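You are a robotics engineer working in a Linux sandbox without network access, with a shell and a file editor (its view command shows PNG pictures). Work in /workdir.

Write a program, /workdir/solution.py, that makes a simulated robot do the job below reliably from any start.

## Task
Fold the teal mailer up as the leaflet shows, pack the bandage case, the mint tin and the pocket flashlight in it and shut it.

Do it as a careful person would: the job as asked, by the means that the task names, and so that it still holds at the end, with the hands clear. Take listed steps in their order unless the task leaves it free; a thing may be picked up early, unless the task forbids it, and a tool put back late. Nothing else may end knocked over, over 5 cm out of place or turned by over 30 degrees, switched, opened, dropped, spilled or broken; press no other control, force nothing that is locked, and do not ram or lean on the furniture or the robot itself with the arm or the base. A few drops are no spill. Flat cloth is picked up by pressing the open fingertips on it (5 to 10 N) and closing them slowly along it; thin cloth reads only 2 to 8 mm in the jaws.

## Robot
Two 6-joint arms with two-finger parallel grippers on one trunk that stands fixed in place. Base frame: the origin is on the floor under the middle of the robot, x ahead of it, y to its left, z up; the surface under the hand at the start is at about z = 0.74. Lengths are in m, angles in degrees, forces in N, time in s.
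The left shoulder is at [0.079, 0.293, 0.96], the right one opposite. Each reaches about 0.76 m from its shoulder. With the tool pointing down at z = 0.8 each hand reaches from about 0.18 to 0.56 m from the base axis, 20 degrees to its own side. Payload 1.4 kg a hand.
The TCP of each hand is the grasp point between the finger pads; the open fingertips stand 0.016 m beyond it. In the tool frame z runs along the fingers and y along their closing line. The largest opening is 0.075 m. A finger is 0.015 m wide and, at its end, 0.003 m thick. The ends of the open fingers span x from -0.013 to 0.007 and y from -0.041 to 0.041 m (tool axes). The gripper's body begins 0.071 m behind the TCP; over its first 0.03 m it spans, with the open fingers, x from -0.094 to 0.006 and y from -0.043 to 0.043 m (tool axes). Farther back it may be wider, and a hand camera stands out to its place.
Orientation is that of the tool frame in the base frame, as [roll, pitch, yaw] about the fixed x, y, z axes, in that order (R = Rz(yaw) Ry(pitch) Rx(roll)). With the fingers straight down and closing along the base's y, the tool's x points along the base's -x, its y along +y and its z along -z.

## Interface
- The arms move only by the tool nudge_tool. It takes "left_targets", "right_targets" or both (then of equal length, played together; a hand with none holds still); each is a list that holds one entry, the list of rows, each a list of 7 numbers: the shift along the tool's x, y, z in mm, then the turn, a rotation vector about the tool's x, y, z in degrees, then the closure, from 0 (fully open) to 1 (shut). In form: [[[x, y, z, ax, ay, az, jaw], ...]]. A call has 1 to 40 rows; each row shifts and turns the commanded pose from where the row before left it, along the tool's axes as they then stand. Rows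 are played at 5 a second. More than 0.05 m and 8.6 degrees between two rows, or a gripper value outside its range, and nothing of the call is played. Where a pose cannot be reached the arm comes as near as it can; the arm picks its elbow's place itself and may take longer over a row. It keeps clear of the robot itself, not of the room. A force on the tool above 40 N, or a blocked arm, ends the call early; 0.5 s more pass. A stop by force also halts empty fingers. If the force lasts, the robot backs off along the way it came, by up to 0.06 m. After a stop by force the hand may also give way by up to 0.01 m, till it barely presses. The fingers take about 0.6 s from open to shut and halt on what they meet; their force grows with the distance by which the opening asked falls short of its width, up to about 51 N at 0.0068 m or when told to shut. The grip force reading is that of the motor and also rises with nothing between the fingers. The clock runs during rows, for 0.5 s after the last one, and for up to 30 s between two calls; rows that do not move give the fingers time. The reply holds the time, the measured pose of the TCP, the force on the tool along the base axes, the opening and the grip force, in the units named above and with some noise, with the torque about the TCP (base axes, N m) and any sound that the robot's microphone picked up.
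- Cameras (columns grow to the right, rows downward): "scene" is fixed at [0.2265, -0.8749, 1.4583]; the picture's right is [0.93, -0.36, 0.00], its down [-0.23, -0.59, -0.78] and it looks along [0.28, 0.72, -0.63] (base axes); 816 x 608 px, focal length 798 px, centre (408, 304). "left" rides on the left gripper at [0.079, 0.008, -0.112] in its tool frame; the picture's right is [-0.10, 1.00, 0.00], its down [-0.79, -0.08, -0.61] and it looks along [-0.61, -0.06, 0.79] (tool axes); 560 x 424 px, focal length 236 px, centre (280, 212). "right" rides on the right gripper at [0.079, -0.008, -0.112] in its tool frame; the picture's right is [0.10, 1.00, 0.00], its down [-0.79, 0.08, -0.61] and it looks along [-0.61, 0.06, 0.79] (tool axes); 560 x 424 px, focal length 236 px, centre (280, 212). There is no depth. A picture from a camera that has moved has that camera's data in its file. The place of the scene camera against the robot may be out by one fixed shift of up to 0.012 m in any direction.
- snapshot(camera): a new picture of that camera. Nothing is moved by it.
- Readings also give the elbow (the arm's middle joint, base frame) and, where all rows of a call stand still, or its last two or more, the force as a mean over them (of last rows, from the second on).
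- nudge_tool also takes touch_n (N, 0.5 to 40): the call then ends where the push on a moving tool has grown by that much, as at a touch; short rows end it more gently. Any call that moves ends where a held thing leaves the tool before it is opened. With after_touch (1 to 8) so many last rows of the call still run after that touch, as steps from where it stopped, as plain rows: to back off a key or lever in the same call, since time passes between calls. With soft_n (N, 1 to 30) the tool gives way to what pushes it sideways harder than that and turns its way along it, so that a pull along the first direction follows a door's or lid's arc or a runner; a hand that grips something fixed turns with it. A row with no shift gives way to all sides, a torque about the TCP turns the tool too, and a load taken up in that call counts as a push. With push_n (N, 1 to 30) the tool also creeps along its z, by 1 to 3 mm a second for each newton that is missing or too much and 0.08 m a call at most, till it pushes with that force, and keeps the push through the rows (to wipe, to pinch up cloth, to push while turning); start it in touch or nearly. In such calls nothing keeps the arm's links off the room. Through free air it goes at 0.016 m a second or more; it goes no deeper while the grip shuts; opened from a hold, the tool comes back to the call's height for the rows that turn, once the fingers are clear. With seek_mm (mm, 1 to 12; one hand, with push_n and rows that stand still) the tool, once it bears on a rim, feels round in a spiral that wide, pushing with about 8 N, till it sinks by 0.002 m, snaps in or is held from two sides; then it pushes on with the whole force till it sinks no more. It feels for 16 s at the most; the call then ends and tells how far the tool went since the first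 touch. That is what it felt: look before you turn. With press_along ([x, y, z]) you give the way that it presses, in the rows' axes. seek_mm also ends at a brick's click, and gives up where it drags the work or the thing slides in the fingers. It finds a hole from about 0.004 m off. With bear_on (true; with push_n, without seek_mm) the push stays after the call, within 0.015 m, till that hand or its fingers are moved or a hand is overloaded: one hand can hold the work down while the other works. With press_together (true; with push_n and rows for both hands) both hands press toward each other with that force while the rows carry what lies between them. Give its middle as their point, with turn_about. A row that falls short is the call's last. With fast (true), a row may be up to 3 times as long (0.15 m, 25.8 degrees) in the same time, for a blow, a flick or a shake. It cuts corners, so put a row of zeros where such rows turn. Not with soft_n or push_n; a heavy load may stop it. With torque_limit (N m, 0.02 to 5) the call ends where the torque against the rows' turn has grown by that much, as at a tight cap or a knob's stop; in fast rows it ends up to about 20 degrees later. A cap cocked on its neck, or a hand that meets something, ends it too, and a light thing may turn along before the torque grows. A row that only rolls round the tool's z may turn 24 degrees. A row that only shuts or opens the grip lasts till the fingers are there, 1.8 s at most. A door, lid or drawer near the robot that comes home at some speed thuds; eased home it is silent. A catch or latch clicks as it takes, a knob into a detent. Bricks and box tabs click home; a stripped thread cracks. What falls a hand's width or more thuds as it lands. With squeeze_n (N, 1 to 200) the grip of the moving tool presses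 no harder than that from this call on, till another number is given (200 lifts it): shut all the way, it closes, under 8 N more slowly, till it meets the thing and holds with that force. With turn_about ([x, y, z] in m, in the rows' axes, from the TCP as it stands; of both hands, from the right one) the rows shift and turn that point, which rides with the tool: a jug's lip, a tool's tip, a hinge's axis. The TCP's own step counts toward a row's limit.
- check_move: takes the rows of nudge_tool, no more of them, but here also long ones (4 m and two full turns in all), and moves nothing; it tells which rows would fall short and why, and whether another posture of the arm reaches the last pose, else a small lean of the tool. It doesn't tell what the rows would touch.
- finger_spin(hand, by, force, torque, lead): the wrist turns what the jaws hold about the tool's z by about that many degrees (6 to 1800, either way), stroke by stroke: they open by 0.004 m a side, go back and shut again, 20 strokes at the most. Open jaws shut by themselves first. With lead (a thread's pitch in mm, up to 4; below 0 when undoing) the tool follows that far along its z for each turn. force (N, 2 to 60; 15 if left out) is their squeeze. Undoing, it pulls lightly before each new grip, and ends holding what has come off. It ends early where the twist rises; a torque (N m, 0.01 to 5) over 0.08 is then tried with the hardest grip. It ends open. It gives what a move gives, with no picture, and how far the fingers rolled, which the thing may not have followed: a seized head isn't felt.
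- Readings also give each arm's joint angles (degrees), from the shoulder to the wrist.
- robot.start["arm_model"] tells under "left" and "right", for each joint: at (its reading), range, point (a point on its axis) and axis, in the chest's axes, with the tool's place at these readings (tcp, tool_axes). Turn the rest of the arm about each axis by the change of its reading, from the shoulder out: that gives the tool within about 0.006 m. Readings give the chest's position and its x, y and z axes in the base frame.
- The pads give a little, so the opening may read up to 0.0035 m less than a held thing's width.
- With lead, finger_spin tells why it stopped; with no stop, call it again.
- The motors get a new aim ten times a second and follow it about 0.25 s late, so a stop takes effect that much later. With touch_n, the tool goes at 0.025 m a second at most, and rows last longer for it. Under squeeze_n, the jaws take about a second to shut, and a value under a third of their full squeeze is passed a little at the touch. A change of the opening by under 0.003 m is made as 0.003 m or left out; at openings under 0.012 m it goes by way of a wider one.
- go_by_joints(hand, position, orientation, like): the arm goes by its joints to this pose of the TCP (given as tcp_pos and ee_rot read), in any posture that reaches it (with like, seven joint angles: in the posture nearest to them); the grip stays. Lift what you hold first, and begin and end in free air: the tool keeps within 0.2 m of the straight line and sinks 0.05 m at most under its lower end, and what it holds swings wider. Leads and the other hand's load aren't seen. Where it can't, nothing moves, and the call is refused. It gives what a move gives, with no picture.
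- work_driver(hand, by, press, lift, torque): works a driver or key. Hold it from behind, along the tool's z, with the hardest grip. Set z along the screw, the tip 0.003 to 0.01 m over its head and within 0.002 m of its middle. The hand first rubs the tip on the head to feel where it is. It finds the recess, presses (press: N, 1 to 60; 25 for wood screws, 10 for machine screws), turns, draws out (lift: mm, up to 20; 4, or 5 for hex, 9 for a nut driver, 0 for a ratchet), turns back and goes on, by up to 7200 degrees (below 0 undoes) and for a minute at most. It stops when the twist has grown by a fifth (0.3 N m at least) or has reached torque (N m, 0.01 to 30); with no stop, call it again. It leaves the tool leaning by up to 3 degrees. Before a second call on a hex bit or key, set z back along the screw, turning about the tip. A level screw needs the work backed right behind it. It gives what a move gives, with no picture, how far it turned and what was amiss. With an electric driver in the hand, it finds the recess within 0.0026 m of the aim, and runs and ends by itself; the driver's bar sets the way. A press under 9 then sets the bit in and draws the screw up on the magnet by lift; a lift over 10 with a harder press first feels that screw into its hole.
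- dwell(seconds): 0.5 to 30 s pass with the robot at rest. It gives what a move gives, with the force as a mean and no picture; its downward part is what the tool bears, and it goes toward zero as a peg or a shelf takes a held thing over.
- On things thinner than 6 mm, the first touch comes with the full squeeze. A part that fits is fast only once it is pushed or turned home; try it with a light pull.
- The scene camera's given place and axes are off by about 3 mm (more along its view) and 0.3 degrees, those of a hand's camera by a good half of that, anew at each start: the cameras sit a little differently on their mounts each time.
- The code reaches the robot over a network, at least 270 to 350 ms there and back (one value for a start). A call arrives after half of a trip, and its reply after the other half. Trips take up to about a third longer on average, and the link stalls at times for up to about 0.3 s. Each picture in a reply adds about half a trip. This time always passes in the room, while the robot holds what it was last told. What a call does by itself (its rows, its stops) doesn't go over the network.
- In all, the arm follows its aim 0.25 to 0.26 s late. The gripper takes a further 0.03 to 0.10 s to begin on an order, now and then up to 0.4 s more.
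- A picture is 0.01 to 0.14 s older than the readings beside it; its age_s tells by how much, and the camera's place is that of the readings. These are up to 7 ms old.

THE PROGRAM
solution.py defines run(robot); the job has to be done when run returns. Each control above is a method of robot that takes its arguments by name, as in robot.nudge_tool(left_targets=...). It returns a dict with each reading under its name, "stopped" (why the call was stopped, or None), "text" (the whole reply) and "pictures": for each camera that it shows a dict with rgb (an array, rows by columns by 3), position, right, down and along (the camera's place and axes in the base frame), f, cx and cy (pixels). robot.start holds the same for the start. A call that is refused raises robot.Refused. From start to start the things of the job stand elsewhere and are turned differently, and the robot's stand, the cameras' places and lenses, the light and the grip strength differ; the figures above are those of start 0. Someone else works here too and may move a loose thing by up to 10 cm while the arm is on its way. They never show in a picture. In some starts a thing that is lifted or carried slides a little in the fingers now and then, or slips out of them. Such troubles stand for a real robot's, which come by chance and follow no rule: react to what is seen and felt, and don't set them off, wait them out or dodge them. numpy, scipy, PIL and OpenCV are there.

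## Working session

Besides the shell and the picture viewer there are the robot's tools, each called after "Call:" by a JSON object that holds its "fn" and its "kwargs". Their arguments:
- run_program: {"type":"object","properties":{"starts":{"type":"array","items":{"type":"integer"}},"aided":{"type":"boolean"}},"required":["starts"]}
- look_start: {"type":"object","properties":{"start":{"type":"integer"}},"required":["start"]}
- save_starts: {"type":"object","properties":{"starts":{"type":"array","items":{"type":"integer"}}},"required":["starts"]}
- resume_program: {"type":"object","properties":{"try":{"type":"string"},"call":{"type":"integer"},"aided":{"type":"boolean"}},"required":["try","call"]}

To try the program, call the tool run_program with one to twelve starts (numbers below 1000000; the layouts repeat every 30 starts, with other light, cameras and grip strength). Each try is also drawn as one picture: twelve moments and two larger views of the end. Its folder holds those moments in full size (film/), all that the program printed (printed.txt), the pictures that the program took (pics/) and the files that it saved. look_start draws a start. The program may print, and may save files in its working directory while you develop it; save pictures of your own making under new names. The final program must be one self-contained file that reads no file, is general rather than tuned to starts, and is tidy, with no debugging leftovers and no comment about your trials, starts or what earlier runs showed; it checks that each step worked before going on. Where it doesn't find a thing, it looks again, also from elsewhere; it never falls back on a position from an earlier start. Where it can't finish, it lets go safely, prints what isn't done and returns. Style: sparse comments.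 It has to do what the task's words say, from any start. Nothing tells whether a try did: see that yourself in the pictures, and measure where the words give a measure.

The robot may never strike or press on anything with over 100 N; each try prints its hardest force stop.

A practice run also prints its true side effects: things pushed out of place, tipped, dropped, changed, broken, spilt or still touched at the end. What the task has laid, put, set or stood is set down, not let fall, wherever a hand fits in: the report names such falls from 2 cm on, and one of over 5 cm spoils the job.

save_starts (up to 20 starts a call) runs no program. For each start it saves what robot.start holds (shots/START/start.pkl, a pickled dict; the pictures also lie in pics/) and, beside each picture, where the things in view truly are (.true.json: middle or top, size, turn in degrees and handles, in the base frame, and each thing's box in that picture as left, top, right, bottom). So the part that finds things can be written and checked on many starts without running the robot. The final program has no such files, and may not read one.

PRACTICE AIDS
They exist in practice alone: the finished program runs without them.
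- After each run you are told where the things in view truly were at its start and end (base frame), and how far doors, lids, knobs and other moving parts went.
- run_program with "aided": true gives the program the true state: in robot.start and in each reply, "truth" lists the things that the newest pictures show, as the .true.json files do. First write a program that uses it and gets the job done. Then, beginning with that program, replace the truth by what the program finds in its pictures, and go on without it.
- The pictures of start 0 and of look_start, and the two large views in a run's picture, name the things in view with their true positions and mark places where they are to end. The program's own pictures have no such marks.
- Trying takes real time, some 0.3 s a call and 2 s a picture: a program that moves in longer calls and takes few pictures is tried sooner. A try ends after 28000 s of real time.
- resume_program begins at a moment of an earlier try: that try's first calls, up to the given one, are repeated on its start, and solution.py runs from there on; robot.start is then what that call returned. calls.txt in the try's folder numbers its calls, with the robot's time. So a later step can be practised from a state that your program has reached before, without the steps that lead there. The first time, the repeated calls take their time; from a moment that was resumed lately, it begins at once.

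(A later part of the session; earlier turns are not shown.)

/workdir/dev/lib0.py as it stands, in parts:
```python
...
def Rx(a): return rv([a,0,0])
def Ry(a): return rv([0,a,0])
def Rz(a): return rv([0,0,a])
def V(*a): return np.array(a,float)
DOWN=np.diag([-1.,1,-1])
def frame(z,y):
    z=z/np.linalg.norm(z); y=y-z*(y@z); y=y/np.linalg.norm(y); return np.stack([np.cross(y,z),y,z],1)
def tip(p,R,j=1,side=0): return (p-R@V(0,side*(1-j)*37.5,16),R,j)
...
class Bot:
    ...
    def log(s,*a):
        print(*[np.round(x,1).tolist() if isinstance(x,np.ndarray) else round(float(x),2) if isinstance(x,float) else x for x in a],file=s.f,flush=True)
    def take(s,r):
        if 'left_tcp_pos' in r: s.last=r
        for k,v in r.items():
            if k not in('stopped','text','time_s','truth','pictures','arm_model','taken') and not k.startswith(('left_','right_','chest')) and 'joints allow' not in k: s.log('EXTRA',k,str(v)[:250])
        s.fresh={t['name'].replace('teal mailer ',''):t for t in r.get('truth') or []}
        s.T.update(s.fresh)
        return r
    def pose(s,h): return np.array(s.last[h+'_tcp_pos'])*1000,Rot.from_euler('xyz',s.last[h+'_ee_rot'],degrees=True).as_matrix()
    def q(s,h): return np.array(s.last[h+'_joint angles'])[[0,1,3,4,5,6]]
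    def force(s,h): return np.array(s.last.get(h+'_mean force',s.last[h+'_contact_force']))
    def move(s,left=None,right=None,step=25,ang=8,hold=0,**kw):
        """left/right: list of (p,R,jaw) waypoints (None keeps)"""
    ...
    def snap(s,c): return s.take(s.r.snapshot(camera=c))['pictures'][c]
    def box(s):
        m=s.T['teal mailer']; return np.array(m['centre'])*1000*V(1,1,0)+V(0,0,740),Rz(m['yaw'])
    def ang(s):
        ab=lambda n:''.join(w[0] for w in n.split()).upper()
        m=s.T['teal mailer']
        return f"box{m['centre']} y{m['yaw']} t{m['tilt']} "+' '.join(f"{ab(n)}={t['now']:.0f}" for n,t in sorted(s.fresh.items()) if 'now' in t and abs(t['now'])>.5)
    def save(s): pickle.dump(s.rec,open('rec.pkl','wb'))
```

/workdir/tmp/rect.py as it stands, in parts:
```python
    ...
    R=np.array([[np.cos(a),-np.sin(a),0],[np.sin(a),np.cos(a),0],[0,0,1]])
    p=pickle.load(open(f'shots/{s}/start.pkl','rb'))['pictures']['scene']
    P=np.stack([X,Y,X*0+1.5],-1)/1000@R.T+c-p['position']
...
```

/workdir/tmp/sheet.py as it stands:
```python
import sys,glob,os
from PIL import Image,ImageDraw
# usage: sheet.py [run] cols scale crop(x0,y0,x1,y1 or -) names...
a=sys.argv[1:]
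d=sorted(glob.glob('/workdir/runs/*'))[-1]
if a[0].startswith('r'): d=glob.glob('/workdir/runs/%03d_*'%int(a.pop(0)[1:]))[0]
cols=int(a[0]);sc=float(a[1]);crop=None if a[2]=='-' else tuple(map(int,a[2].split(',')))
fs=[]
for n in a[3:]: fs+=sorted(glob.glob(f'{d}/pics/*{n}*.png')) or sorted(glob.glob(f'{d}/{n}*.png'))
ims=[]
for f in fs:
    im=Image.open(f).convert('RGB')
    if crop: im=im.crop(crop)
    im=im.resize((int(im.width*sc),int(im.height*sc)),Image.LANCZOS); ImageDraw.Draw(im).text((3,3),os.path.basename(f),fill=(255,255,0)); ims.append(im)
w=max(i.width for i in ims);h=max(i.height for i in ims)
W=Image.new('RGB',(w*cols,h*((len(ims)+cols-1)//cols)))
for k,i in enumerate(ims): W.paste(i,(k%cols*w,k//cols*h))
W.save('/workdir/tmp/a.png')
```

```bash
cd /workdir; d=$(ls -d runs/* | tail -1); cat $d/log.txt; ls $d/pics | grep png | xargs
```

```text
hold [-3.4, 3.9, 13.4] [404.6, -12.7, 757.4]
--- rbe 15 0 -1 28
lift [0.5, -4.0, -1.8] [153.9, 89.0, 12.7] ] y-96.0 t0 RBE=12
(20, 32) [0.6, -5.6, -0.7] [151.3, 89.0, 20.3] ] y-96.0 t0 RBE=20
(15, 32) [-1.1, -6.2, -0.7] [149.9, 89.0, 23.2] ] y-96.0 t0 RBE=23
(60, 30) [0.8, 0.6, 0.5] [159.8, 84.7, 24.2] ] y-96.0 t0 RBE=6
(0, 35) [-3.0, -1.4, 0.9] [101.5, 88.4, 38.1] ] y-96.0 t0 RBE=6
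(60, 30) [3.4, 0.2, -0.5] [160.2, 84.7, 23.7] ] y-96.0 t0 RBE=6
(-20, 35) [-4.2, -1.7, -0.3] [81.2, 88.5, 38.9] ] y-96.0 t0 RBE=6
(60, 30) [2.1, 0.4, 0.3] [160.0, 84.3, 23.5] ] y-96.0 t0 RBE=6
EXTRA right hand out of reach, approached as far as the arm can row 13 (row 13: the arm would meet the other arm; short by 0.004 m and 0.0 degrees)
(-40, 35) [-5.3, -2.1, 0.3] [64.8, 88.1, 38.8] ] y-96.0 t0 RBE=6
(60, 30) [0.9, -0.1, -1.6] [158.0, 83.9, 21.7] ] y-96.0 t0 RBE=6
(60, 30) [2.7, 0.5, -0.9] [158.1, 84.0, 21.7] ] y-96.0 t0 RBE=6
after box[0.404, -0.029, 0.741] y-96.0 t0 RBE=6
box[0.405, -0.029, 0.741] y-96.0 t0 RBE=6
--- riw 15 0 -1 28
lift [-0.1, -5.3, -0.9] [246.5, 0.0, 17.1] ] y-96.0 t0 RBE=6 RIW=4 ROW=3 RWT=4
(35, 32) [0.0, -7.1, -0.5] [244.6, 0.2, 24.6] ] y-96.0 t0 RBE=6 RIW=6 ROW=3 RWT=7
(20, 38) [-0.2, -8.6, 1.4] [239.5, 0.6, 31.6] ] y-96.0 t0 RBE=6 RIW=13 RWT=13
(0, 40) [-0.6, -8.7, 1.7] [229.5, -1.7, 36.9] ] y-97.0 t0 RBE=6 RIW=17 RWT=14
(-20, 45) [-1.0, -10.4, 4.6] [215.1, -3.6, 46.9] ] y-98.0 t0 RBE=6 RIW=27 RWT=14
(70, 45) [2.1, -0.2, -0.6] [248.5, 0.6, 41.0] ] y-98.0 t0 RBE=6 RIW=8 RWT=-1
after box[0.411, -0.016, 0.741] y-98.0 t0 RBE=6 RIW=8 RWT=-1
box[0.411, -0.016, 0.741] y-98.0 t0 RBE=6 RIW=8 RWT=-1
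000_left.png 000_right.png 000_scene.png 006_right.png 022_right.png 023_scene.png 027_right.png 030_right.png 040_right.png 041_scene.png 043_scene.png
```

```bash
cd /workdir; cat > solution.py <<'E'
import sys; sys.path.insert(0,'/workdir/dev')
from lib0 import *
def run(robot):
    b=Bot(robot); o,B=b.box()
    W=lambda *p:o+B@V(*p)
    RL=Rx(-15)@Ry(-15)@DOWN
    b.move(left=[tip(W(-70,0,120),RL),tip(W(-70,0,15),RL)],right=[tip(W(180,-96,120),DOWN)]*2)
    b.move(left=[tip(W(-70,0,-35),RL)],step=5); b.log('hold',b.force('left'),b.pose('left')[0])
    hinge=V(100,88,0);out=V(1,0,0);up=V(0,0,1);L=58;side=-1
    def P(r,h,tilt=15,j=0):
        R=frame(B@(-out*np.sin(np.radians(tilt))-up*np.cos(np.radians(tilt))),B@(-out))
        return tip(W(*(hinge+out*r+up*h)),R,j,side)
    lg=lambda *a,j=0:b.log(*a,b.force('right'),(B.T@(b.pose('right')[0]+b.pose('right')[1]@V(0,side*(1-j)*37.5,16)-o)),b.ang()[24:])
    b.move(right=[P(L+15,80),P(L+12,10)])
    b.move(right=[P(L+12,-6)],step=4); b.snap('right')
    b.move(right=[P(L-5,-4),P(L-28,-4),P(L-28,25),P(20,38),P(10,48)],step=5); lg('lift')
    b.move(right=[P(60,45),P(75,30,0,1),P(75,10,0,1)]); lg('rel',j=1)
    for s in [[(30,10),(10,20)],[(30,20),(-5,25)],[(30,25),(-15,30)],[(30,25),(-15,30),(-30,30)],[(10,25),(-30,30),(-40,20)],[(0,30),(-40,20),(-45,5)]]:
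        b.move(right=[P(r,h,0,1) for r,h in s],step=8); lg(s[-1],j=1)
        b.move(right=[P(r,h,0,1) for r,h in s[::-1]]+[P(65,15,0,1)],step=12); lg('   back',j=1)
    b.r.dwell(seconds=20);b.snap('right');b.log(b.ang())
    b.snap('scene');b.log(b.ang());b.save()
E
```

```text
(no output)
```

Call:
{"fn": "run_program", "kwargs": {"starts": [0], "aided": true}}

```text
start 0: the program ran to its end; ended at 77 s after 22 calls; force stops 0; side effects: welcome box is still touched; picture: runs/011_start0/film.png
truly, at the start (base frame, m): teal mailer middle [0.404, -0.029, 0.741], turned -96.0 degrees; bandage case middle [0.353, 0.295, 0.748], turned 60.0 degrees; teal mailer inside top [0.408, -0.029, 0.743], turned -96.0 degrees; mint tin middle [0.558, 0.266, 0.748], turned 144.0 degrees; pocket flashlight middle [0.424, -0.342, 0.748], turned -22.0 degrees; teal mailer left front ear middle [0.323, 0.108, 0.741], turned to -0.0 degrees (shut 90.0, open 0.0); teal mailer left wall top middle [0.424, 0.148, 0.741], turned to 0.0 degrees (shut 90.0, open 0.0); teal mailer left inner wall middle [0.428, 0.186, 0.741], turned to 0.0 degrees (shut 90.0, open 0.0); teal mailer left outer wall middle [0.42, 0.109, 0.741], turned to 0.0 degrees (shut 90.0, open 0.0); teal mailer right front ear middle [0.295, -0.145, 0.741], turned to -0.0 degrees (shut 90.0, open 0.0); teal mailer front wall middle [0.308, -0.018, 0.741], turned to 0.0 degrees (shut 90.0, open 0.0); teal mailer right outer wall middle [0.389, -0.167, 0.741], turned to 0.0 degrees (shut 90.0, open 0.0); teal mailer right wall top middle [0.385, -0.206, 0.741], turned to 0.0 degrees (shut 90.0, open 0.0); teal mailer left back ear middle [0.513, 0.087, 0.741], turned to 0.0 degrees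 (shut 90.0, open 0.0); teal mailer right inner wall middle [0.38, -0.244, 0.741], turned to 0.0 degrees (shut 90.0, open 0.0); teal mailer right back ear middle [0.485, -0.166, 0.741], turned to 0.0 degrees (shut 90.0, open 0.0)
truly, at the end (base frame, m): teal mailer middle [0.41, -0.035, 0.741], turned -96.0 degrees; bandage case middle [0.353, 0.295, 0.748], turned 60.0 degrees; teal mailer inside top [0.414, -0.035, 0.743], turned -96.0 degrees; mint tin middle [0.558, 0.266, 0.748], turned 144.0 degrees; pocket flashlight middle [0.424, -0.342, 0.748], turned -22.0 degrees; teal mailer right back ear middle [0.494, -0.144, 0.769], turned to 91.8 degrees (shut 90.0, open 0.0); teal mailer left outer wall middle [0.425, 0.103, 0.742], turned to 0.0 degrees (shut 90.0, open 0.0); teal mailer right outer wall middle [0.394, -0.173, 0.741], turned to -0.0 degrees (shut 90.0, open 0.0); teal mailer right wall top middle [0.39, -0.212, 0.741], turned to -0.0 degrees (shut 90.0, open 0.0); teal mailer right inner wall middle [0.386, -0.25, 0.742], turned to -0.0 degrees (shut 90.0, open 0.0); teal mailer left wall top middle [0.429, 0.142, 0.742], turned to -0.0 degrees (shut 90.0, open 0.0); teal mailer left front ear middle [0.329, 0.102, 0.742], turned to 0.0 degrees (shut 90.0, open 0.0); teal mailer left back ear middle [0.519, 0.081, 0.742], turned to 0.0 degrees (shut 90.0, open 0.0); teal mailer front wall middle [0.313, -0.024, 0.742], turned to 0.0 degrees (shut 90.0, open 0.0); teal mailer back wall middle [0.506, -0.046, 0.741], turned to 0.0 degrees (shut 90.0, open 0.0); teal mailer right lid wing middle [0.588, -0.174, 0.742], turned to 0.0 degrees (shut 90.0, open 0.0)
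truly, parts that move: teal mailer left front ear turns from 90 (shut) to 0 (open) degrees: -0 at the start, -0 to -0 on the way, 0 at the end; teal mailer left wall top turns from 90 (shut) to 0 (open) degrees: 0 at the start, 0 to 0 on the way, -0 at the end; teal mailer left inner wall turns from 90 (shut) to 0 (open) degrees: 0 at the start, 0 to 0 on the way, -0 at the end; teal mailer left outer wall turns from 90 (shut) to 0 (open) degrees: 0 at the start, 0 to 0 on the way, 0 at the end; teal mailer right front ear turns from 90 (shut) to 0 (open) degrees: -0 at the start, -0 to -0 on the way, 0 at the end; teal mailer front wall turns from 90 (shut) to 0 (open) degrees: 0 at the start, 0 to 0 on the way, 0 at the end; teal mailer right outer wall turns from 90 (shut) to 0 (open) degrees: 0 at the start, 0 to 0 on the way, -0 at the end; teal mailer right wall top turns from 90 (shut) to 0 (open) degrees: 0 at the start, 0 to 0 on the way, -0 at the end
```

```bash
cd /workdir; d=$(ls -d runs/* | tail -1); cat $d/log.txt; ls $d/pics | grep png | xargs
```

```text
hold [-6.1, 5.3, 16.8] [416.3, 39.5, 753.4]
lift [0.5, -5.5, 2.0] [143.0, 89.3, 40.8] ] y-96.0 t0 RBE=44
rel [1.1, 0.7, 0.1] [170.6, 91.3, 17.3] ] y-96.0 t0 RBE=19
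(10, 20) [-1.6, -6.8, 4.4] [149.6, 88.3, 32.4] ] y-96.0 t0 RBE=40
   back [2.6, 0.4, -0.7] [165.2, 85.4, 8.9] ] y-96.0 t0 RBE=14
(-5, 25) [-5.0, -5.3, 5.8] [126.2, 84.1, 48.6] ] y-96.0 t0 RBE=71
   back [1.0, 1.6, -0.9] [165.3, 85.9, 8.7] ] y-96.0 t0 RBE=48
(-15, 30) [-2.3, -3.0, 0.7] [95.3, 88.1, 32.2] ] y-96.0 t0 RBE=111
   back [2.9, 1.3, -0.6] [165.8, 85.8, 8.7] ] y-96.0 t0 RBE=57
(-30, 30) [-6.7, -3.2, 0.8] [77.7, 89.3, 34.1] ] y-96.0 t0 RBE=133
   back [3.0, 2.1, -0.4] [165.7, 85.5, 9.2] ] y-96.0 t0 RBE=70
(-40, 20) [-3.9, -2.0, 0.9] [67.6, 89.7, 24.8] ] y-96.0 t0 RBE=152
   back [3.2, 1.0, 0.0] [165.0, 85.8, 8.7] ] y-96.0 t0 RBE=81
(-45, 5) [-3.3, -1.8, 1.2] [60.8, 89.2, 11.2] ] y-96.0 t0 RBE=170
   back [0.7, 1.2, -0.4] [164.6, 85.2, 8.4] ] y-96.0 t0 RBE=92
box[0.41, -0.035, 0.741] y-96.0 t0 RBE=92
box[0.41, -0.035, 0.741] y-96.0 t0 RBE=92
000_left.png 000_right.png 000_scene.png 006_right.png 030_right.png 031_scene.png
```

```bash
cd /workdir
cat > solution.py <<'E'
import sys; sys.path.insert(0,'/workdir/dev')
from lib0 import *
def run(robot):
    b=Bot(robot); c=robot.start['pictures']['scene']['position']*1000
    p=V(400,-330,1080); d=p+V(0,0,70)-c; d/=np.linalg.norm(d)
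    z=V(0.3,0,-1); z-=d*(z@d); z/=np.linalg.norm(z)
    out=[]
    for R,j in [(frame(z,d),1),(frame(z,d)@Rz(-90),1),(frame(z,d)@Rz(-90),0),(frame(z,d)@Rz(90),0)]:
        try:
            r=robot.go_by_joints(hand='right',position=list(p/1000),orientation=list(Rot.from_matrix(R).as_euler('xyz',degrees=True)))
        except robot.Refused as e:
            b.log('refused',str(e)); continue
        b.take(r); b.cmd['right'][:2]=p,R
        b.move(right=[(None,None,j)],hold=4)
        out.append((b.pose('right'),b.snap('scene'))); b.log(b.pose('right')[0],b.q('right'))
    pickle.dump(out,open('views.pkl','wb'))
E
```

```text
(no output)
```

Call:
{"fn": "run_program", "kwargs": {"starts": [0]}}

```text
start 0: the program ran to its end; ended at 13 s after 10 calls; force stops 0; side effects: none; picture: runs/012_start0/film.png
truly, at the start (base frame, m): teal mailer middle [0.404, -0.029, 0.741], turned -96.0 degrees; bandage case middle [0.353, 0.295, 0.748], turned 60.0 degrees; teal mailer inside top [0.408, -0.029, 0.743], turned -96.0 degrees; mint tin middle [0.558, 0.266, 0.748], turned 144.0 degrees; pocket flashlight middle [0.424, -0.342, 0.748], turned -22.0 degrees; teal mailer left front ear middle [0.323, 0.108, 0.741], turned to -0.0 degrees (shut 90.0, open 0.0); teal mailer left wall top middle [0.424, 0.148, 0.741], turned to 0.0 degrees (shut 90.0, open 0.0); teal mailer left inner wall middle [0.428, 0.186, 0.741], turned to 0.0 degrees (shut 90.0, open 0.0); teal mailer left outer wall middle [0.42, 0.109, 0.741], turned to 0.0 degrees (shut 90.0, open 0.0); teal mailer right front ear middle [0.295, -0.145, 0.741], turned to -0.0 degrees (shut 90.0, open 0.0); teal mailer front wall middle [0.308, -0.018, 0.741], turned to 0.0 degrees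 (shut 90.0, open 0.0); teal mailer right outer wall middle [0.389, -0.167, 0.741], turned to 0.0 degrees (shut 90.0, open 0.0); teal mailer right wall top middle [0.385, -0.206, 0.741], turned to 0.0 degrees (shut 90.0, open 0.0); teal mailer left back ear middle [0.513, 0.087, 0.741], turned to 0.0 degrees (shut 90.0, open 0.0); teal mailer right inner wall middle [0.38, -0.244, 0.741], turned to 0.0 degrees (shut 90.0, open 0.0); teal mailer right back ear middle [0.485, -0.166, 0.741], turned to 0.0 degrees (shut 90.0, open 0.0)
truly, at the end (base frame, m): teal mailer middle [0.404, -0.029, 0.741], turned -96.0 degrees; bandage case middle [0.353, 0.295, 0.748], turned 60.0 degrees; teal mailer inside top [0.408, -0.029, 0.743], turned -96.0 degrees; mint tin middle [0.558, 0.266, 0.748], turned 144.0 degrees; pocket flashlight middle [0.424, -0.342, 0.748], turned -22.0 degrees; teal mailer left front ear middle [0.323, 0.108, 0.741], turned to -0.0 degrees (shut 90.0, open 0.0); teal mailer left wall top middle [0.424, 0.148, 0.741], turned to 0.0 degrees (shut 90.0, open 0.0); teal mailer left inner wall middle [0.428, 0.186, 0.741], turned to 0.0 degrees (shut 90.0, open 0.0); teal mailer left outer wall middle [0.42, 0.109, 0.741], turned to 0.0 degrees (shut 90.0, open 0.0); teal mailer left back ear middle [0.513, 0.087, 0.741], turned to 0.0 degrees (shut 90.0, open 0.0); teal mailer front wall middle [0.308, -0.018, 0.741], turned to 0.0 degrees (shut 90.0, open 0.0); teal mailer back wall middle [0.501, -0.04, 0.741], turned to -0.0 degrees (shut 90.0, open 0.0); teal mailer left lid wing middle [0.609, 0.068, 0.741], turned to 0.0 degrees (shut 90.0, open 0.0); teal mailer right inner wall middle [0.38, -0.244, 0.741], turned to 0.0 degrees (shut 90.0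, open 0.0); teal mailer right wall top middle [0.385, -0.206, 0.741], turned to 0.0 degrees (shut 90.0, open 0.0); teal mailer right outer wall middle [0.389, -0.167, 0.741], turned to 0.0 degrees (shut 90.0, open 0.0)
truly, parts that move: teal mailer left front ear turns from 90 (shut) to 0 (open) degrees: -0 at the start, -0 to -0 on the way, -0 at the end; teal mailer left wall top turns from 90 (shut) to 0 (open) degrees: 0 at the start, 0 to 0 on the way, 0 at the end; teal mailer left inner wall turns from 90 (shut) to 0 (open) degrees: 0 at the start, 0 to 0 on the way, 0 at the end; teal mailer left outer wall turns from 90 (shut) to 0 (open) degrees: 0 at the start, 0 to 0 on the way, 0 at the end; teal mailer right front ear turns from 90 (shut) to 0 (open) degrees: -0 at the start, -0 to -0 on the way, -0 at the end; teal mailer front wall turns from 90 (shut) to 0 (open) degrees: 0 at the start, 0 to 0 on the way, 0 at the end; teal mailer right outer wall turns from 90 (shut) to 0 (open) degrees: 0 at the start, 0 to 0 on the way, 0 at the end; teal mailer right wall top turns from 90 (shut) to 0 (open) degrees: 0 at the start, 0 to 0 on the way, 0 at the end
```

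```bash
cd /workdir; d=$(ls -d runs/* | tail -1); cat $d/log.txt; cat > tmp/gv.py <<'E'
import sys,glob,cv2; sys.path.insert(0,'/workdir/dev')
from lib0 import *
d=sorted(glob.glob('/workdir/runs/*'))[-1]
outs=[];S=2.0
for (p,R),pic in pickle.load(open(d+'/views.pkl','rb')):
    v=R.T@(p-pic['position']*1000); k=0 if abs(v[1])>abs(v[0]) else 1
    a0=-160 if k==0 else -110; a1=120 if k==0 else 110
    A,Z=np.meshgrid(np.arange(a0,a1,1/S),np.arange(-300,40,1/S))
    P=np.zeros(A.shape+(3,));P[...,k]=A;P[...,2]=Z
    if k==1: P[...,0]=-20
    P=(P@R.T+p)/1000-pic['position']
    z=P@pic['along'];u=P@pic['right']/z*pic['f']+pic['cx']-.5;w=P@pic['down']/z*pic['f']+pic['cy']-.5
    o=cv2.remap(pic['rgb'],u.astype('f4'),w.astype('f4'),cv2.INTER_CUBIC); o=(255*(o/255)**.55).astype('u1')
    for x in range(-150,120,50): cv2.line(o,(int((x-a0)*S),0),(int((x-a0)*S),2000),(255,0,0),1);cv2.putText(o,str(x),(int((x-a0)*S),12),0,.4,(255,255,0))
    for x in range(-300,40,50): cv2.line(o,(0,int((x+300)*S)),(2000,int((x+300)*S)),(255,0,0),1);cv2.putText(o,str(x),(0,int((x+300)*S)),0,.4,(255,255,0))
    outs.append(o)
cv2.imwrite('/workdir/tmp/a.png',np.hstack(outs)[:,:,::-1])
E
python3 tmp/gv.py
```

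```text
refused it found no way there; nothing moved
[399.9, -328.1, 1074.6] [16.5, 15.6, 76.2, 87.7, 123.3, -60.9]
[399.5, -328.6, 1075.4] [16.5, 15.6, 76.0, 88.0, 123.4, -61.0]
[399.5, -329.3, 1075.1] [4.1, 7.4, 76.3, 87.7, 122.7, 103.5]
```

View /workdir/tmp/a.png

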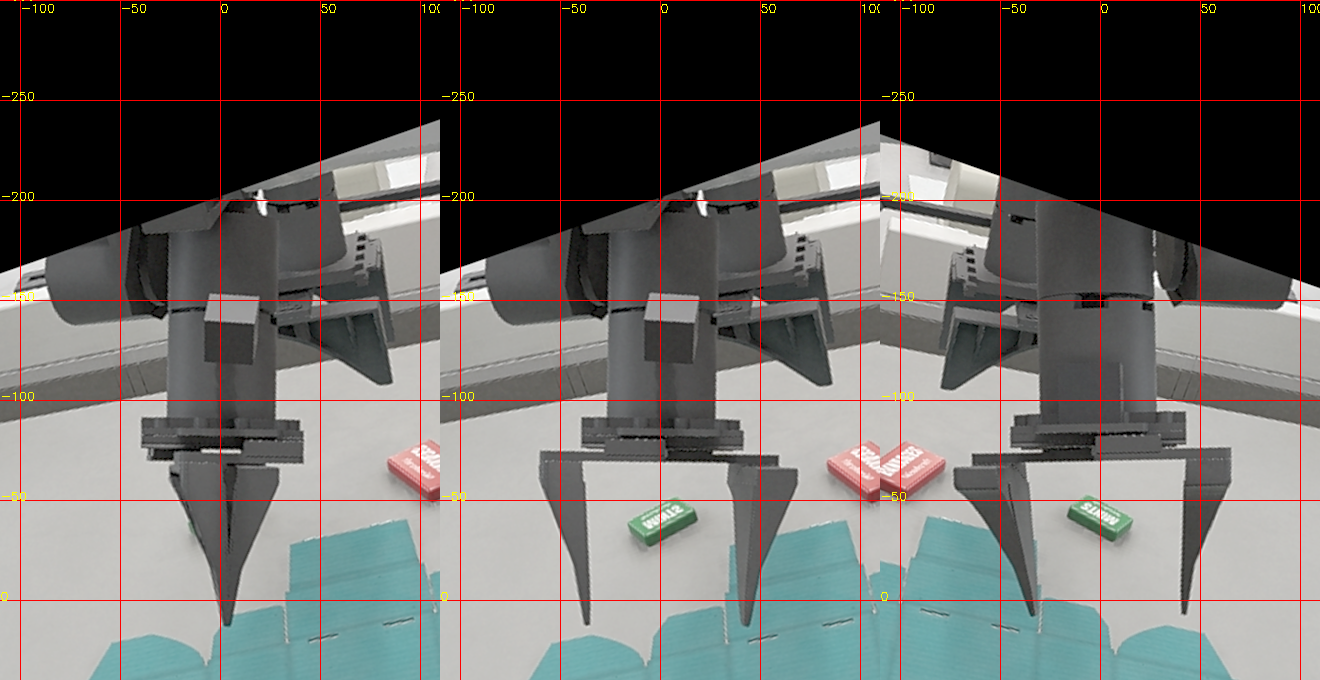

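```bash
cd /workdir; cat > tmp/gv2.py <<'E'
import sys,glob,cv2; sys.path.insert(0,'/workdir/dev')
from lib0 import *
outs=[];S=2.2
def one(pic,p,R,y):
    a0=-160;a1=130
    A,Z=np.meshgrid(np.arange(a0,a1,1/S),np.arange(-260,40,1/S))
    P=np.zeros(A.shape+(3,));P[...,0]=A;P[...,2]=Z;P[...,1]=y
    P=(P@R.T+p)/1000-pic['position']
    z=P@pic['along'];u=P@pic['right']/z*pic['f']+pic['cx']-.5;w=P@pic['down']/z*pic['f']+pic['cy']-.5
    o=cv2.remap(pic['rgb'],u.astype('f4'),w.astype('f4'),cv2.INTER_CUBIC); o=(255*(o/255)**.55).astype('u1')
    for x in range(-150,120,50): cv2.line(o,(int((x-a0)*S),0),(int((x-a0)*S),2000),(255,0,0),1);cv2.putText(o,str(x),(int((x-a0)*S),12),0,.4,(255,255,0))
    for x in range(-250,40,50): cv2.line(o,(0,int((x+260)*S)),(2000,int((x+260)*S)),(255,0,0),1);cv2.putText(o,str(x),(0,int((x+260)*S)),0,.4,(255,255,0))
    outs.append(o)
for s in (0,24):
    d=pickle.load(open(f'shots/{s}/start.pkl','rb'));h='right'
    one(d['pictures']['scene'],np.array(d[h+'_tcp_pos'])*1000,Rot.from_euler('xyz',d[h+'_ee_rot'],degrees=True).as_matrix(),-40)
cv2.imwrite('/workdir/tmp/a.png',np.hstack(outs)[:,:,::-1])
E
python3 tmp/gv2.py
```

```text
(no output)
```

View /workdir/tmp/a.png

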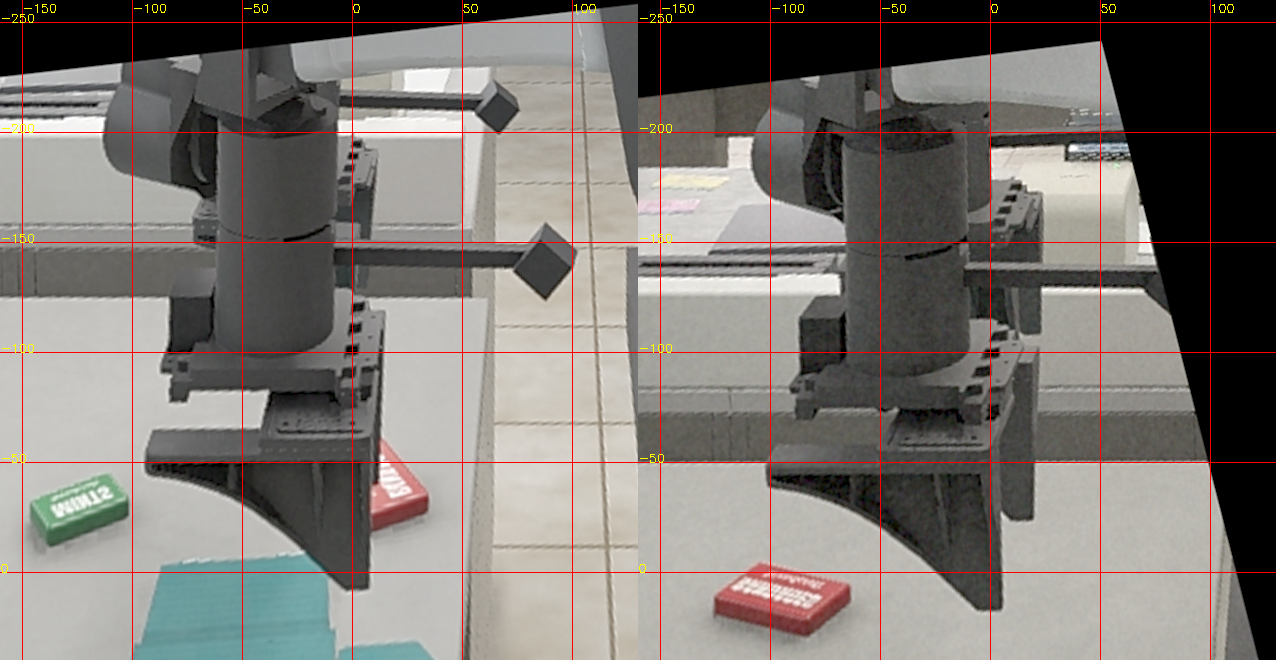

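```bash
cd /workdir
cat > solution.py <<'E'
import sys; sys.path.insert(0,'/workdir/dev')
from lib0 import *
def run(robot):
    b=Bot(robot); o,B=b.box()
    W=lambda *p:o+B@V(*p)
    RL=Rx(-20)@Ry(-5)@DOWN
    b.move(left=[tip(W(-70,40,120),RL),tip(W(-70,40,15),RL)],right=[tip(W(180,-60,150),DOWN)]*2)
    b.move(left=[tip(W(-70,40,-35),RL)],step=5)
    up=V(0,0,1)
    def fold(hinge,out,L,ysign,j):
        o,B=b.box(); W=lambda *p:o+B@V(*p)
        side=-ysign
        def P(r,h,tilt=15,j=j):
            R=frame(B@(-out*np.sin(np.radians(tilt))-up*np.cos(np.radians(tilt))),B@(-out)*ysign)
            return tip(W(*(hinge+out*r+up*h)),R,j,side)
        A=lambda a,r,dz=0,**k:P(r*np.cos(np.radians(a)),r*np.sin(np.radians(a))+dz,**k)
        def lg(*a):
            t=B.T@(b.pose('right')[0]+b.pose('right')[1]@V(0,side*(1-j)*37.5,16)-o)-hinge
            b.log(*a,B.T@b.force('right'),V(t@out,t[2]),b.ang()[3:])
        b.move(right=[P(L+15,80),P(L+12,10)])
        b.move(right=[P(L+12,-6)],step=4); b.snap('right')
        b.move(right=[P(L-5,-4),P(L-28,-4),P(L-28,25),A(45,L-20,12)],step=5); lg('lift')
        for a in (70,100,130,155):
            b.move(right=[A(a-15,L-16,5),A(a,L-16,0)],step=8); lg(a)
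        b.move(right=[A(180,L-16,0)],step=8); lg(180)
        b.move(right=[A(180,L-16,-12)],step=8); lg(190)
        b.move(right=[A(a,L-16,5) for a in (165,150,130,110,90,70)]+[P(L*.6,L+30)],step=12); b.snap('right'); lg('free')
    fold(V(100,92,0),V(1,0,0),58,1,.45)
    b.move(right=[tip(W(120,-60,150),DOWN)])
    fold(V(50,-61.5,0),V(0,-1,0),70.5,-1,.45)
    b.snap('scene');b.log(b.ang());b.save()
E
```

```text
(no output)
```

Call:
{"fn": "run_program", "kwargs": {"starts": [30,29,3], "aided": true}}

```text
start 30: the program ran to its end; ended at 58 s after 28 calls; force stops 0; side effects: welcome box is still touched; picture: runs/013_start30/film.png
truly, at the start (base frame, m): teal mailer middle [0.404, -0.029, 0.741], turned -96.0 degrees; bandage case middle [0.353, 0.296, 0.748], turned 60.0 degrees; teal mailer inside top [0.408, -0.029, 0.743], turned -96.0 degrees; mint tin middle [0.558, 0.266, 0.748], turned 144.0 degrees; pocket flashlight middle [0.424, -0.342, 0.748], turned -22.0 degrees; teal mailer left front ear middle [0.323, 0.108, 0.741], turned to -0.0 degrees (shut 90.0, open 0.0); teal mailer right front ear middle [0.295, -0.145, 0.741], turned to -0.0 degrees (shut 90.0, open 0.0); teal mailer front wall middle [0.308, -0.018, 0.741], turned to 0.0 degrees (shut 90.0, open 0.0); teal mailer right outer wall middle [0.389, -0.167, 0.741], turned to 0.0 degrees (shut 90.0, open 0.0); teal mailer left outer wall middle [0.42, 0.109, 0.741], turned to 0.0 degrees (shut 90.0, open 0.0); teal mailer left wall top middle [0.424, 0.148, 0.741], turned to 0.0 degrees (shut 90.0, open 0.0); teal mailer right wall top middle [0.385, -0.206, 0.741], turned to 0.0 degrees (shut 90.0, open 0.0); teal mailer left inner wall middle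 [0.428, 0.186, 0.741], turned to 0.0 degrees (shut 90.0, open 0.0); teal mailer right inner wall middle [0.38, -0.244, 0.741], turned to 0.0 degrees (shut 90.0, open 0.0); teal mailer right back ear middle [0.485, -0.166, 0.741], turned to 0.0 degrees (shut 90.0, open 0.0); teal mailer back wall middle [0.501, -0.04, 0.741], turned to -0.0 degrees (shut 90.0, open 0.0)
truly, at the end (base frame, m): teal mailer middle [0.415, -0.036, 0.741], turned -93.0 degrees; bandage case middle [0.353, 0.296, 0.748], turned 60.0 degrees; teal mailer inside top [0.419, -0.037, 0.743], turned -93.0 degrees; mint tin middle [0.558, 0.266, 0.748], turned 144.0 degrees; pocket flashlight middle [0.424, -0.342, 0.748], turned -22.0 degrees; teal mailer left outer wall middle [0.422, 0.103, 0.742], turned to 0.0 degrees (shut 90.0, open 0.0); teal mailer left back ear middle [0.517, 0.086, 0.742], turned to 0.0 degrees (shut 90.0, open 0.0); teal mailer back wall middle [0.512, -0.041, 0.741], turned to 0.0 degrees (shut 90.0, open 0.0); teal mailer left wall top middle [0.424, 0.141, 0.742], turned to -0.0 degrees (shut 90.0, open 0.0); teal mailer front wall middle [0.319, -0.031, 0.742], turned to 1.1 degrees (shut 90.0, open 0.0); teal mailer right front ear middle [0.313, -0.159, 0.742], turned to 0.0 degrees (shut 90.0, open 0.0); teal mailer left front ear middle [0.326, 0.096, 0.742], turned to 0.0 degrees (shut 90.0, open 0.0); teal mailer left inner wall middle [0.426, 0.18, 0.742], turned to -0.0 degrees (shut 90.0, open 0.0); teal mailer left lid wing middle [0.614, 0.072, 0.742], turned to 0.0 degrees (shut 90.0, open 0.0); teal mailer lid middle [0.607, -0.046, 0.741], turned to -0.0 degrees (shut 90.0, open 0.0); teal mailer right outer wall middle [0.408, -0.175, 0.742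], turned to 0.0 degrees (shut 90.0, open 0.0)
truly, parts that move: teal mailer left front ear turns from 90 (shut) to 0 (open) degrees: -0 at the start, -0 to -0 on the way, 0 at the end; teal mailer right front ear turns from 90 (shut) to 0 (open) degrees: -0 at the start, -0 to -0 on the way, 0 at the end; teal mailer front wall turns from 90 (shut) to 0 (open) degrees: 0 at the start, 0 to 1.1 on the way, 1.1 at the end; teal mailer right outer wall turns from 90 (shut) to 0 (open) degrees: 0 at the start, 0 to 0 on the way, 0 at the end; teal mailer left outer wall turns from 90 (shut) to 0 (open) degrees: 0 at the start, 0 to 0 on the way, 0 at the end; teal mailer left wall top turns from 90 (shut) to 0 (open) degrees: 0 at the start, 0 to 0 on the way, -0 at the end; teal mailer right wall top turns from 90 (shut) to 0 (open) degrees: 0 at the start, 0 to 0 on the way, 0 at the end; teal mailer left inner wall turns from 90 (shut) to 0 (open) degrees: 0 at the start, 0 to 0 on the way, -0 at the end

start 29: the program ran to its end; ended at 58 s after 28 calls; force stops 0; side effects: welcome box is still touched; picture: runs/013_start29/film.png
truly, at the start (base frame, m): teal mailer middle [0.38, 0.06, 0.741], turned -100.0 degrees; bandage case middle [0.413, 0.421, 0.748], turned -52.0 degrees; teal mailer inside top [0.384, 0.059, 0.743], turned -100.0 degrees; mint tin middle [0.604, 0.262, 0.748], turned 12.0 degrees; pocket flashlight middle [0.477, -0.294, 0.748], turned -158.0 degrees; teal mailer right front ear middle [0.264, -0.05, 0.741], turned to -0.0 degrees (shut 90.0, open 0.0); teal mailer right outer wall middle [0.356, -0.077, 0.741], turned to 0.0 degrees (shut 90.0, open 0.0); teal mailer right wall top middle [0.35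, -0.116, 0.741], turned to 0.0 degrees (shut 90.0, open 0.0); teal mailer right inner wall middle [0.343, -0.153, 0.741], turned to 0.0 degrees (shut 90.0, open 0.0); teal mailer front wall middle [0.284, 0.076, 0.741], turned to 0.0 degrees (shut 90.0, open 0.0); teal mailer right back ear middle [0.452, -0.082, 0.741], turned to 0.0 degrees (shut 90.0, open 0.0); teal mailer back wall middle [0.475, 0.043, 0.741], turned to -0.0 degrees (shut 90.0, open 0.0); teal mailer left front ear middle [0.307, 0.202, 0.741], turned to -0.0 degrees (shut 90.0, open 0.0); teal mailer right lid wing middle [0.55, -0.09, 0.741], turned to 0.0 degrees (shut 90.0, open 0.0); teal mailer left inner wall middle [0.416, 0.273, 0.741], turned to 0.0 degrees (shut 90.0, open 0.0); teal mailer left outer wall middle [0.403, 0.197, 0.741], turned to 0.0 degrees (shut 90.0, open 0.0)
truly, at the end (base frame, m): teal mailer middle [0.388, 0.053, 0.741], turned -96.0 degrees; bandage case middle [0.413, 0.421, 0.748], turned -52.0 degrees; teal mailer inside top [0.392, 0.053, 0.743], turned -96.0 degrees; mint tin middle [0.604, 0.262, 0.748], turned 12.0 degrees; pocket flashlight middle [0.477, -0.294, 0.748], turned -158.0 degrees; teal mailer left back ear middle [0.495, 0.171, 0.742], turned to 0.0 degrees (shut 90.0, open 0.0); teal mailer left outer wall middle [0.401, 0.191, 0.741], turned to 0.0 degrees (shut 90.0, open 0.0); teal mailer back wall middle [0.485, 0.043, 0.741], turned to 0.0 degrees (shut 90.0, open 0.0); teal mailer left wall top middle [0.405, 0.23, 0.742], turned to -0.0 degrees (shut 90.0, open 0.0); teal mailer front wall middle [0.292, 0.062, 0.742], turned to 0.4 degrees (shut 90.0, open 0.0); teal mailer right front ear middle [0.28, -0.065, 0.742], turned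 to 0.0 degrees (shut 90.0, open 0.0); teal mailer left inner wall middle [0.409, 0.268, 0.742], turned to -0.0 degrees (shut 90.0, open 0.0); teal mailer left front ear middle [0.305, 0.189, 0.742], turned to 0.0 degrees (shut 90.0, open 0.0); teal mailer left lid wing middle [0.591, 0.152, 0.742], turned to 0.0 degrees (shut 90.0, open 0.0); teal mailer lid middle [0.579, 0.034, 0.742], turned to -0.0 degrees (shut 90.0, open 0.0); teal mailer right outer wall middle [0.374, -0.085, 0.742], turned to -0.0 degrees (shut 90.0, open 0.0)
truly, parts that move: teal mailer right front ear turns from 90 (shut) to 0 (open) degrees: -0 at the start, -0 to -0 on the way, 0 at the end; teal mailer right outer wall turns from 90 (shut) to 0 (open) degrees: 0 at the start, 0 to 0 on the way, -0 at the end; teal mailer right wall top turns from 90 (shut) to 0 (open) degrees: 0 at the start, 0 to 0 on the way, 0 at the end; teal mailer right inner wall turns from 90 (shut) to 0 (open) degrees: 0 at the start, 0 to 0 on the way, -0 at the end; teal mailer front wall turns from 90 (shut) to 0 (open) degrees: 0 at the start, 0 to 0.4 on the way, 0.4 at the end; teal mailer right back ear turns from 90 (shut) to 0 (open) degrees: 0 at the start, 0 to 22.9 on the way, 5 at the end; teal mailer back wall turns from 90 (shut) to 0 (open) degrees: -0 at the start, -0 to -0 on the way, 0 at the end; teal mailer left front ear turns from 90 (shut) to 0 (open) degrees: -0 at the start, -0 to -0 on the way, 0 at the end

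start 3: the program ran to its end; ended at 59 s after 28 calls; force stops 0; side effects: welcome box is still touched; picture: runs/013_start3/film.png
truly, at the start (base frame, m): teal mailer middle [0.431, -0.043, 0.741], turned -103.0 degrees; bandage case middle [0.736, 0.201, 0.748], turned 137.0 degrees; teal mailer inside top [0.435, -0.043, 0.743], turned -103.0 degrees; mint tin middle [0.416, 0.267, 0.748], turned 153.0 degrees; pocket flashlight middle [0.615, -0.283, 0.748], turned -153.0 degrees; teal mailer right outer wall middle [0.4, -0.178, 0.741], turned to 0.0 degrees (shut 90.0, open 0.0); teal mailer right wall top middle [0.391, -0.216, 0.741], turned to 0.0 degrees (shut 90.0, open 0.0); teal mailer right front ear middle [0.309, -0.145, 0.741], turned to -0.0 degrees (shut 90.0, open 0.0); teal mailer right inner wall middle [0.382, -0.253, 0.741], turned to 0.0 degrees (shut 90.0, open 0.0); teal mailer right back ear middle [0.495, -0.189, 0.741], turned to 0.0 degrees (shut 90.0, open 0.0); teal mailer front wall middle [0.337, -0.02, 0.741], turned to 0.0 degrees (shut 90.0, open 0.0); teal mailer back wall middle [0.526, -0.065, 0.741], turned to -0.0 degrees (shut 90.0, open 0.0); teal mailer right lid wing middle [0.592, -0.202, 0.741], turned to 0.0 degrees (shut 90.0, open 0.0); teal mailer lid middle [0.619, -0.087, 0.741], turned to -0.0 degrees (shut 90.0, open 0.0); teal mailer left front ear middle [0.367, 0.104, 0.741], turned to -0.0 degrees (shut 90.0, open 0.0); teal mailer left outer wall middle [0.463, 0.093, 0.741], turned to 0.0 degrees (shut 90.0, open 0.0)
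truly, at the end (base frame, m): teal mailer middle [0.446, -0.054, 0.741], turned -98.0 degrees; bandage case middle [0.736, 0.201, 0.748], turned 137.0 degrees; teal mailer inside top [0.45, -0.055, 0.743], turned -98.0 degrees; mint tin middle [0.416, 0.267, 0.748], turned 153.0 degrees; pocket flashlight middle [0.615, -0.283, 0.748], turned -153.0 degrees; teal mailer left outer wall middle [0.465, 0.084, 0.741], turned to 0.0 degrees (shut 90.0, open 0.0); teal mailer left back ear middle [0.558, 0.06, 0.742], turned to 0.0 degrees (shut 90.0, open 0.0); teal mailer left wall top middle [0.47, 0.122, 0.742], turned to 0.0 degrees (shut 90.0, open 0.0); teal mailer back wall middle [0.542, -0.067, 0.741], turned to 0.0 degrees (shut 90.0, open 0.0); teal mailer front wall middle [0.35, -0.041, 0.742], turned to 0.1 degrees (shut 90.0, open 0.0); teal mailer left inner wall middle [0.475, 0.16, 0.742], turned to -0.0 degrees (shut 90.0, open 0.0); teal mailer right front ear middle [0.334, -0.168, 0.742], turned to 0.0 degrees (shut 90.0, open 0.0); teal mailer left front ear middle [0.368, 0.085, 0.742], turned to 0.0 degrees (shut 90.0, open 0.0); teal mailer left lid wing middle [0.653, 0.038, 0.742], turned to 0.0 degrees (shut 90.0, open 0.0); teal mailer lid middle [0.637, -0.08, 0.741], turned to -0.0 degrees (shut 90.0, open 0.0); teal mailer right outer wall middle [0.428, -0.192, 0.742], turned to -0.0 degrees (shut 90.0, open 0.0)
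truly, parts that move: teal mailer right outer wall turns from 90 (shut) to 0 (open) degrees: 0 at the start, 0 to 0 on the way, -0 at the end; teal mailer right wall top turns from 90 (shut) to 0 (open) degrees: 0 at the start, 0 to 0 on the way, -0 at the end; teal mailer right front ear turns from 90 (shut) to 0 (open) degrees: -0 at the start, -0 to -0 on the way, 0 at the end; teal mailer right inner wall turns from 90 (shut) to 0 (open) degrees: 0 at the start, 0 to 0 on the way, -0 at the end; teal mailer right back ear turns from 90 (shut) to 0 (open) degrees: 0 at the start, 0 to 2.1 on the way, 2.1 at the end; teal mailer front wall turns from 90 (shut) to 0 (open) degrees: 0 at the start, 0 to 0.1 on the way, 0.1 at the end; teal mailer back wall turns from 90 (shut) to 0 (open) degrees: -0 at the start, -0 to -0 on the way, 0 at the end; teal mailer right lid wing turns from 90 (shut) to 0 (open) degrees: 0 at the start, 0 to 0 on the way, 0 at the end
```

```bash
cd /workdir; for d in $(ls -d runs/* | tail -3); do echo $d; cat $d/log.txt; done
```

```text
runs/013_start29
lift [2.5, 1.6, -1.5] [47.5, 24.5] [0.38, 0.06, 0.741] y-100.0 t0 RBE=23
70 [0.9, -2.1, 0.3] [19.6, 37.6] [0.38, 0.059, 0.741] y-100.0 t0 RBE=5
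100 [2.7, -3.5, 0.0] [-4.3, 45.6] [0.38, 0.059, 0.741] y-100.0 t0 RBE=5
130 [3.8, -4.3, 0.3] [-24.0, 36.5] [0.38, 0.059, 0.741] y-100.0 t0 RBE=5
155 [4.4, -4.3, 1.4] [-34.7, 22.8] [0.38, 0.059, 0.741] y-100.0 t0 RBE=5
180 [2.7, -1.7, 0.8] [-39.3, 5.4] [0.38, 0.059, 0.741] y-100.0 t0 RBE=5
190 [2.8, -2.4, 4.7] [-39.4, 3.8] [0.38, 0.059, 0.741] y-100.0 t0 RBE=5
free [-1.6, 2.8, -0.5] [34.3, 80.8] [0.38, 0.059, 0.741] y-100.0 t0 RBE=5
lift [-0.6, -0.0, -1.5] [42.3, 38.3] [0.388, 0.053, 0.741] y-96.0 t0 
70 [1.7, -1.1, -0.3] [24.4, 46.5] [0.388, 0.053, 0.741] y-96.0 t0 
100 [2.3, -0.7, 0.4] [-5.6, 57.8] [0.388, 0.053, 0.741] y-96.0 t0 
130 [0.7, -1.7, 0.9] [-31.0, 45.5] [0.388, 0.053, 0.741] y-96.0 t0 
155 [3.2, -2.1, 0.2] [-46.6, 27.7] [0.388, 0.053, 0.741] y-96.0 t0 RBE=5
180 [2.9, -1.2, 1.6] [-51.4, 6.2] [0.388, 0.053, 0.741] y-96.0 t0 RBE=5
190 [2.9, -2.1, 6.7] [-51.3, 5.2] [0.388, 0.053, 0.741] y-96.0 t0 RBE=5
free [-0.5, 0.2, -2.6] [44.1, 92.1] [0.388, 0.053, 0.741] y-96.0 t0 
box[0.388, 0.053, 0.741] y-96.0 t0 
runs/013_start3
lift [0.2, 1.2, -1.0] [32.7, 26.6] [0.432, -0.045, 0.741] y-103.0 t0 RBE=2
70 [2.7, -3.7, -0.5] [20.0, 34.3] [0.432, -0.045, 0.741] y-103.0 t0 RBE=2
100 [2.1, -4.2, 0.4] [-2.5, 44.1] [0.432, -0.045, 0.741] y-103.0 t0 RBE=2
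130 [1.4, -3.1, -0.4] [-23.2, 35.8] [0.432, -0.045, 0.741] y-103.0 t0 RBE=2
155 [3.2, -5.4, 0.8] [-33.7, 22.0] [0.432, -0.045, 0.741] y-103.0 t0 RBE=2
180 [-0.0, 0.9, 0.3] [-38.2, 6.0] [0.432, -0.045, 0.741] y-103.0 t0 RBE=2
190 [3.1, -1.5, 3.7] [-38.4, 4.0] [0.432, -0.045, 0.741] y-103.0 t0 RBE=2
free [-0.1, -0.0, -0.8] [35.0, 76.5] [0.433, -0.045, 0.741] y-103.0 t0 RBE=2
lift [-1.8, 1.0, -2.4] [41.1, 40.3] [0.446, -0.054, 0.741] y-98.0 t0 
70 [0.7, -1.0, 0.1] [22.7, 49.6] [0.446, -0.054, 0.741] y-98.0 t0 
100 [2.2, -2.7, 0.6] [-6.7, 54.9] [0.446, -0.054, 0.741] y-98.0 t0 
130 [1.4, -2.4, 0.1] [-33.0, 43.3] [0.446, -0.054, 0.741] y-98.0 t0 
155 [2.3, -1.8, 1.7] [-47.8, 26.4] [0.446, -0.054, 0.741] y-98.0 t0 RBE=2
180 [1.9, -1.5, -0.2] [-54.0, 3.7] [0.446, -0.054, 0.741] y-98.0 t0 RBE=2
190 [2.6, -3.9, 8.1] [-54.1, 2.2] [0.446, -0.054, 0.741] y-98.0 t0 RBE=2
free [-0.1, 0.2, -0.6] [42.4, 94.7] [0.446, -0.054, 0.741] y-98.0 t0 
box[0.446, -0.054, 0.741] y-98.0 t0 
runs/013_start30
lift [0.4, 0.1, -1.2] [33.9, 29.1] [0.406, -0.03, 0.741] y-96.0 t0 RBE=2
70 [1.2, -2.5, -1.3] [20.1, 34.9] [0.406, -0.031, 0.741] y-96.0 t0 RBE=2
100 [0.9, -3.2, 0.7] [-2.8, 45.5] [0.406, -0.031, 0.741] y-96.0 t0 RBE=2
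130 [1.4, -2.2, 0.7] [-22.2, 35.7] [0.406, -0.031, 0.741] y-96.0 t0 RBE=2
155 [1.5, -1.7, 0.2] [-33.2, 21.4] [0.406, -0.031, 0.741] y-96.0 t0 RBE=2
180 [1.2, -2.5, 1.2] [-38.5, 5.5] [0.406, -0.031, 0.741] y-96.0 t0 RBE=2
190 [1.1, 0.2, 3.5] [-38.7, 2.5] [0.406, -0.031, 0.741] y-96.0 t0 RBE=2
free [-0.0, 1.0, -2.1] [36.9, 77.2] [0.406, -0.031, 0.741] y-96.0 t0 RBE=2
lift [-0.6, -0.7, -1.1] [41.8, 39.6] [0.415, -0.036, 0.741] y-93.0 t0 FW=1
70 [1.6, -1.8, -0.5] [22.3, 49.2] [0.415, -0.036, 0.741] y-93.0 t0 FW=1
100 [1.4, -1.2, 0.1] [-5.8, 54.3] [0.415, -0.036, 0.741] y-93.0 t0 FW=1
130 [1.6, -1.7, 1.3] [-31.2, 43.8] [0.415, -0.036, 0.741] y-93.0 t0 FW=1
155 [1.3, -1.3, 1.0] [-46.2, 26.7] [0.415, -0.036, 0.741] y-93.0 t0 FW=1 RBE=2
180 [2.1, -2.4, 2.5] [-51.5, 4.0] [0.415, -0.036, 0.741] y-93.0 t0 FW=1 RBE=2
190 [2.2, -3.7, 7.1] [-51.5, 3.4] [0.415, -0.036, 0.741] y-93.0 t0 FW=1 RBE=2
free [0.4, -0.5, -2.2] [44.5, 94.2] [0.415, -0.036, 0.741] y-93.0 t0 FW=1
box[0.415, -0.036, 0.741] y-93.0 t0 FW=1
```

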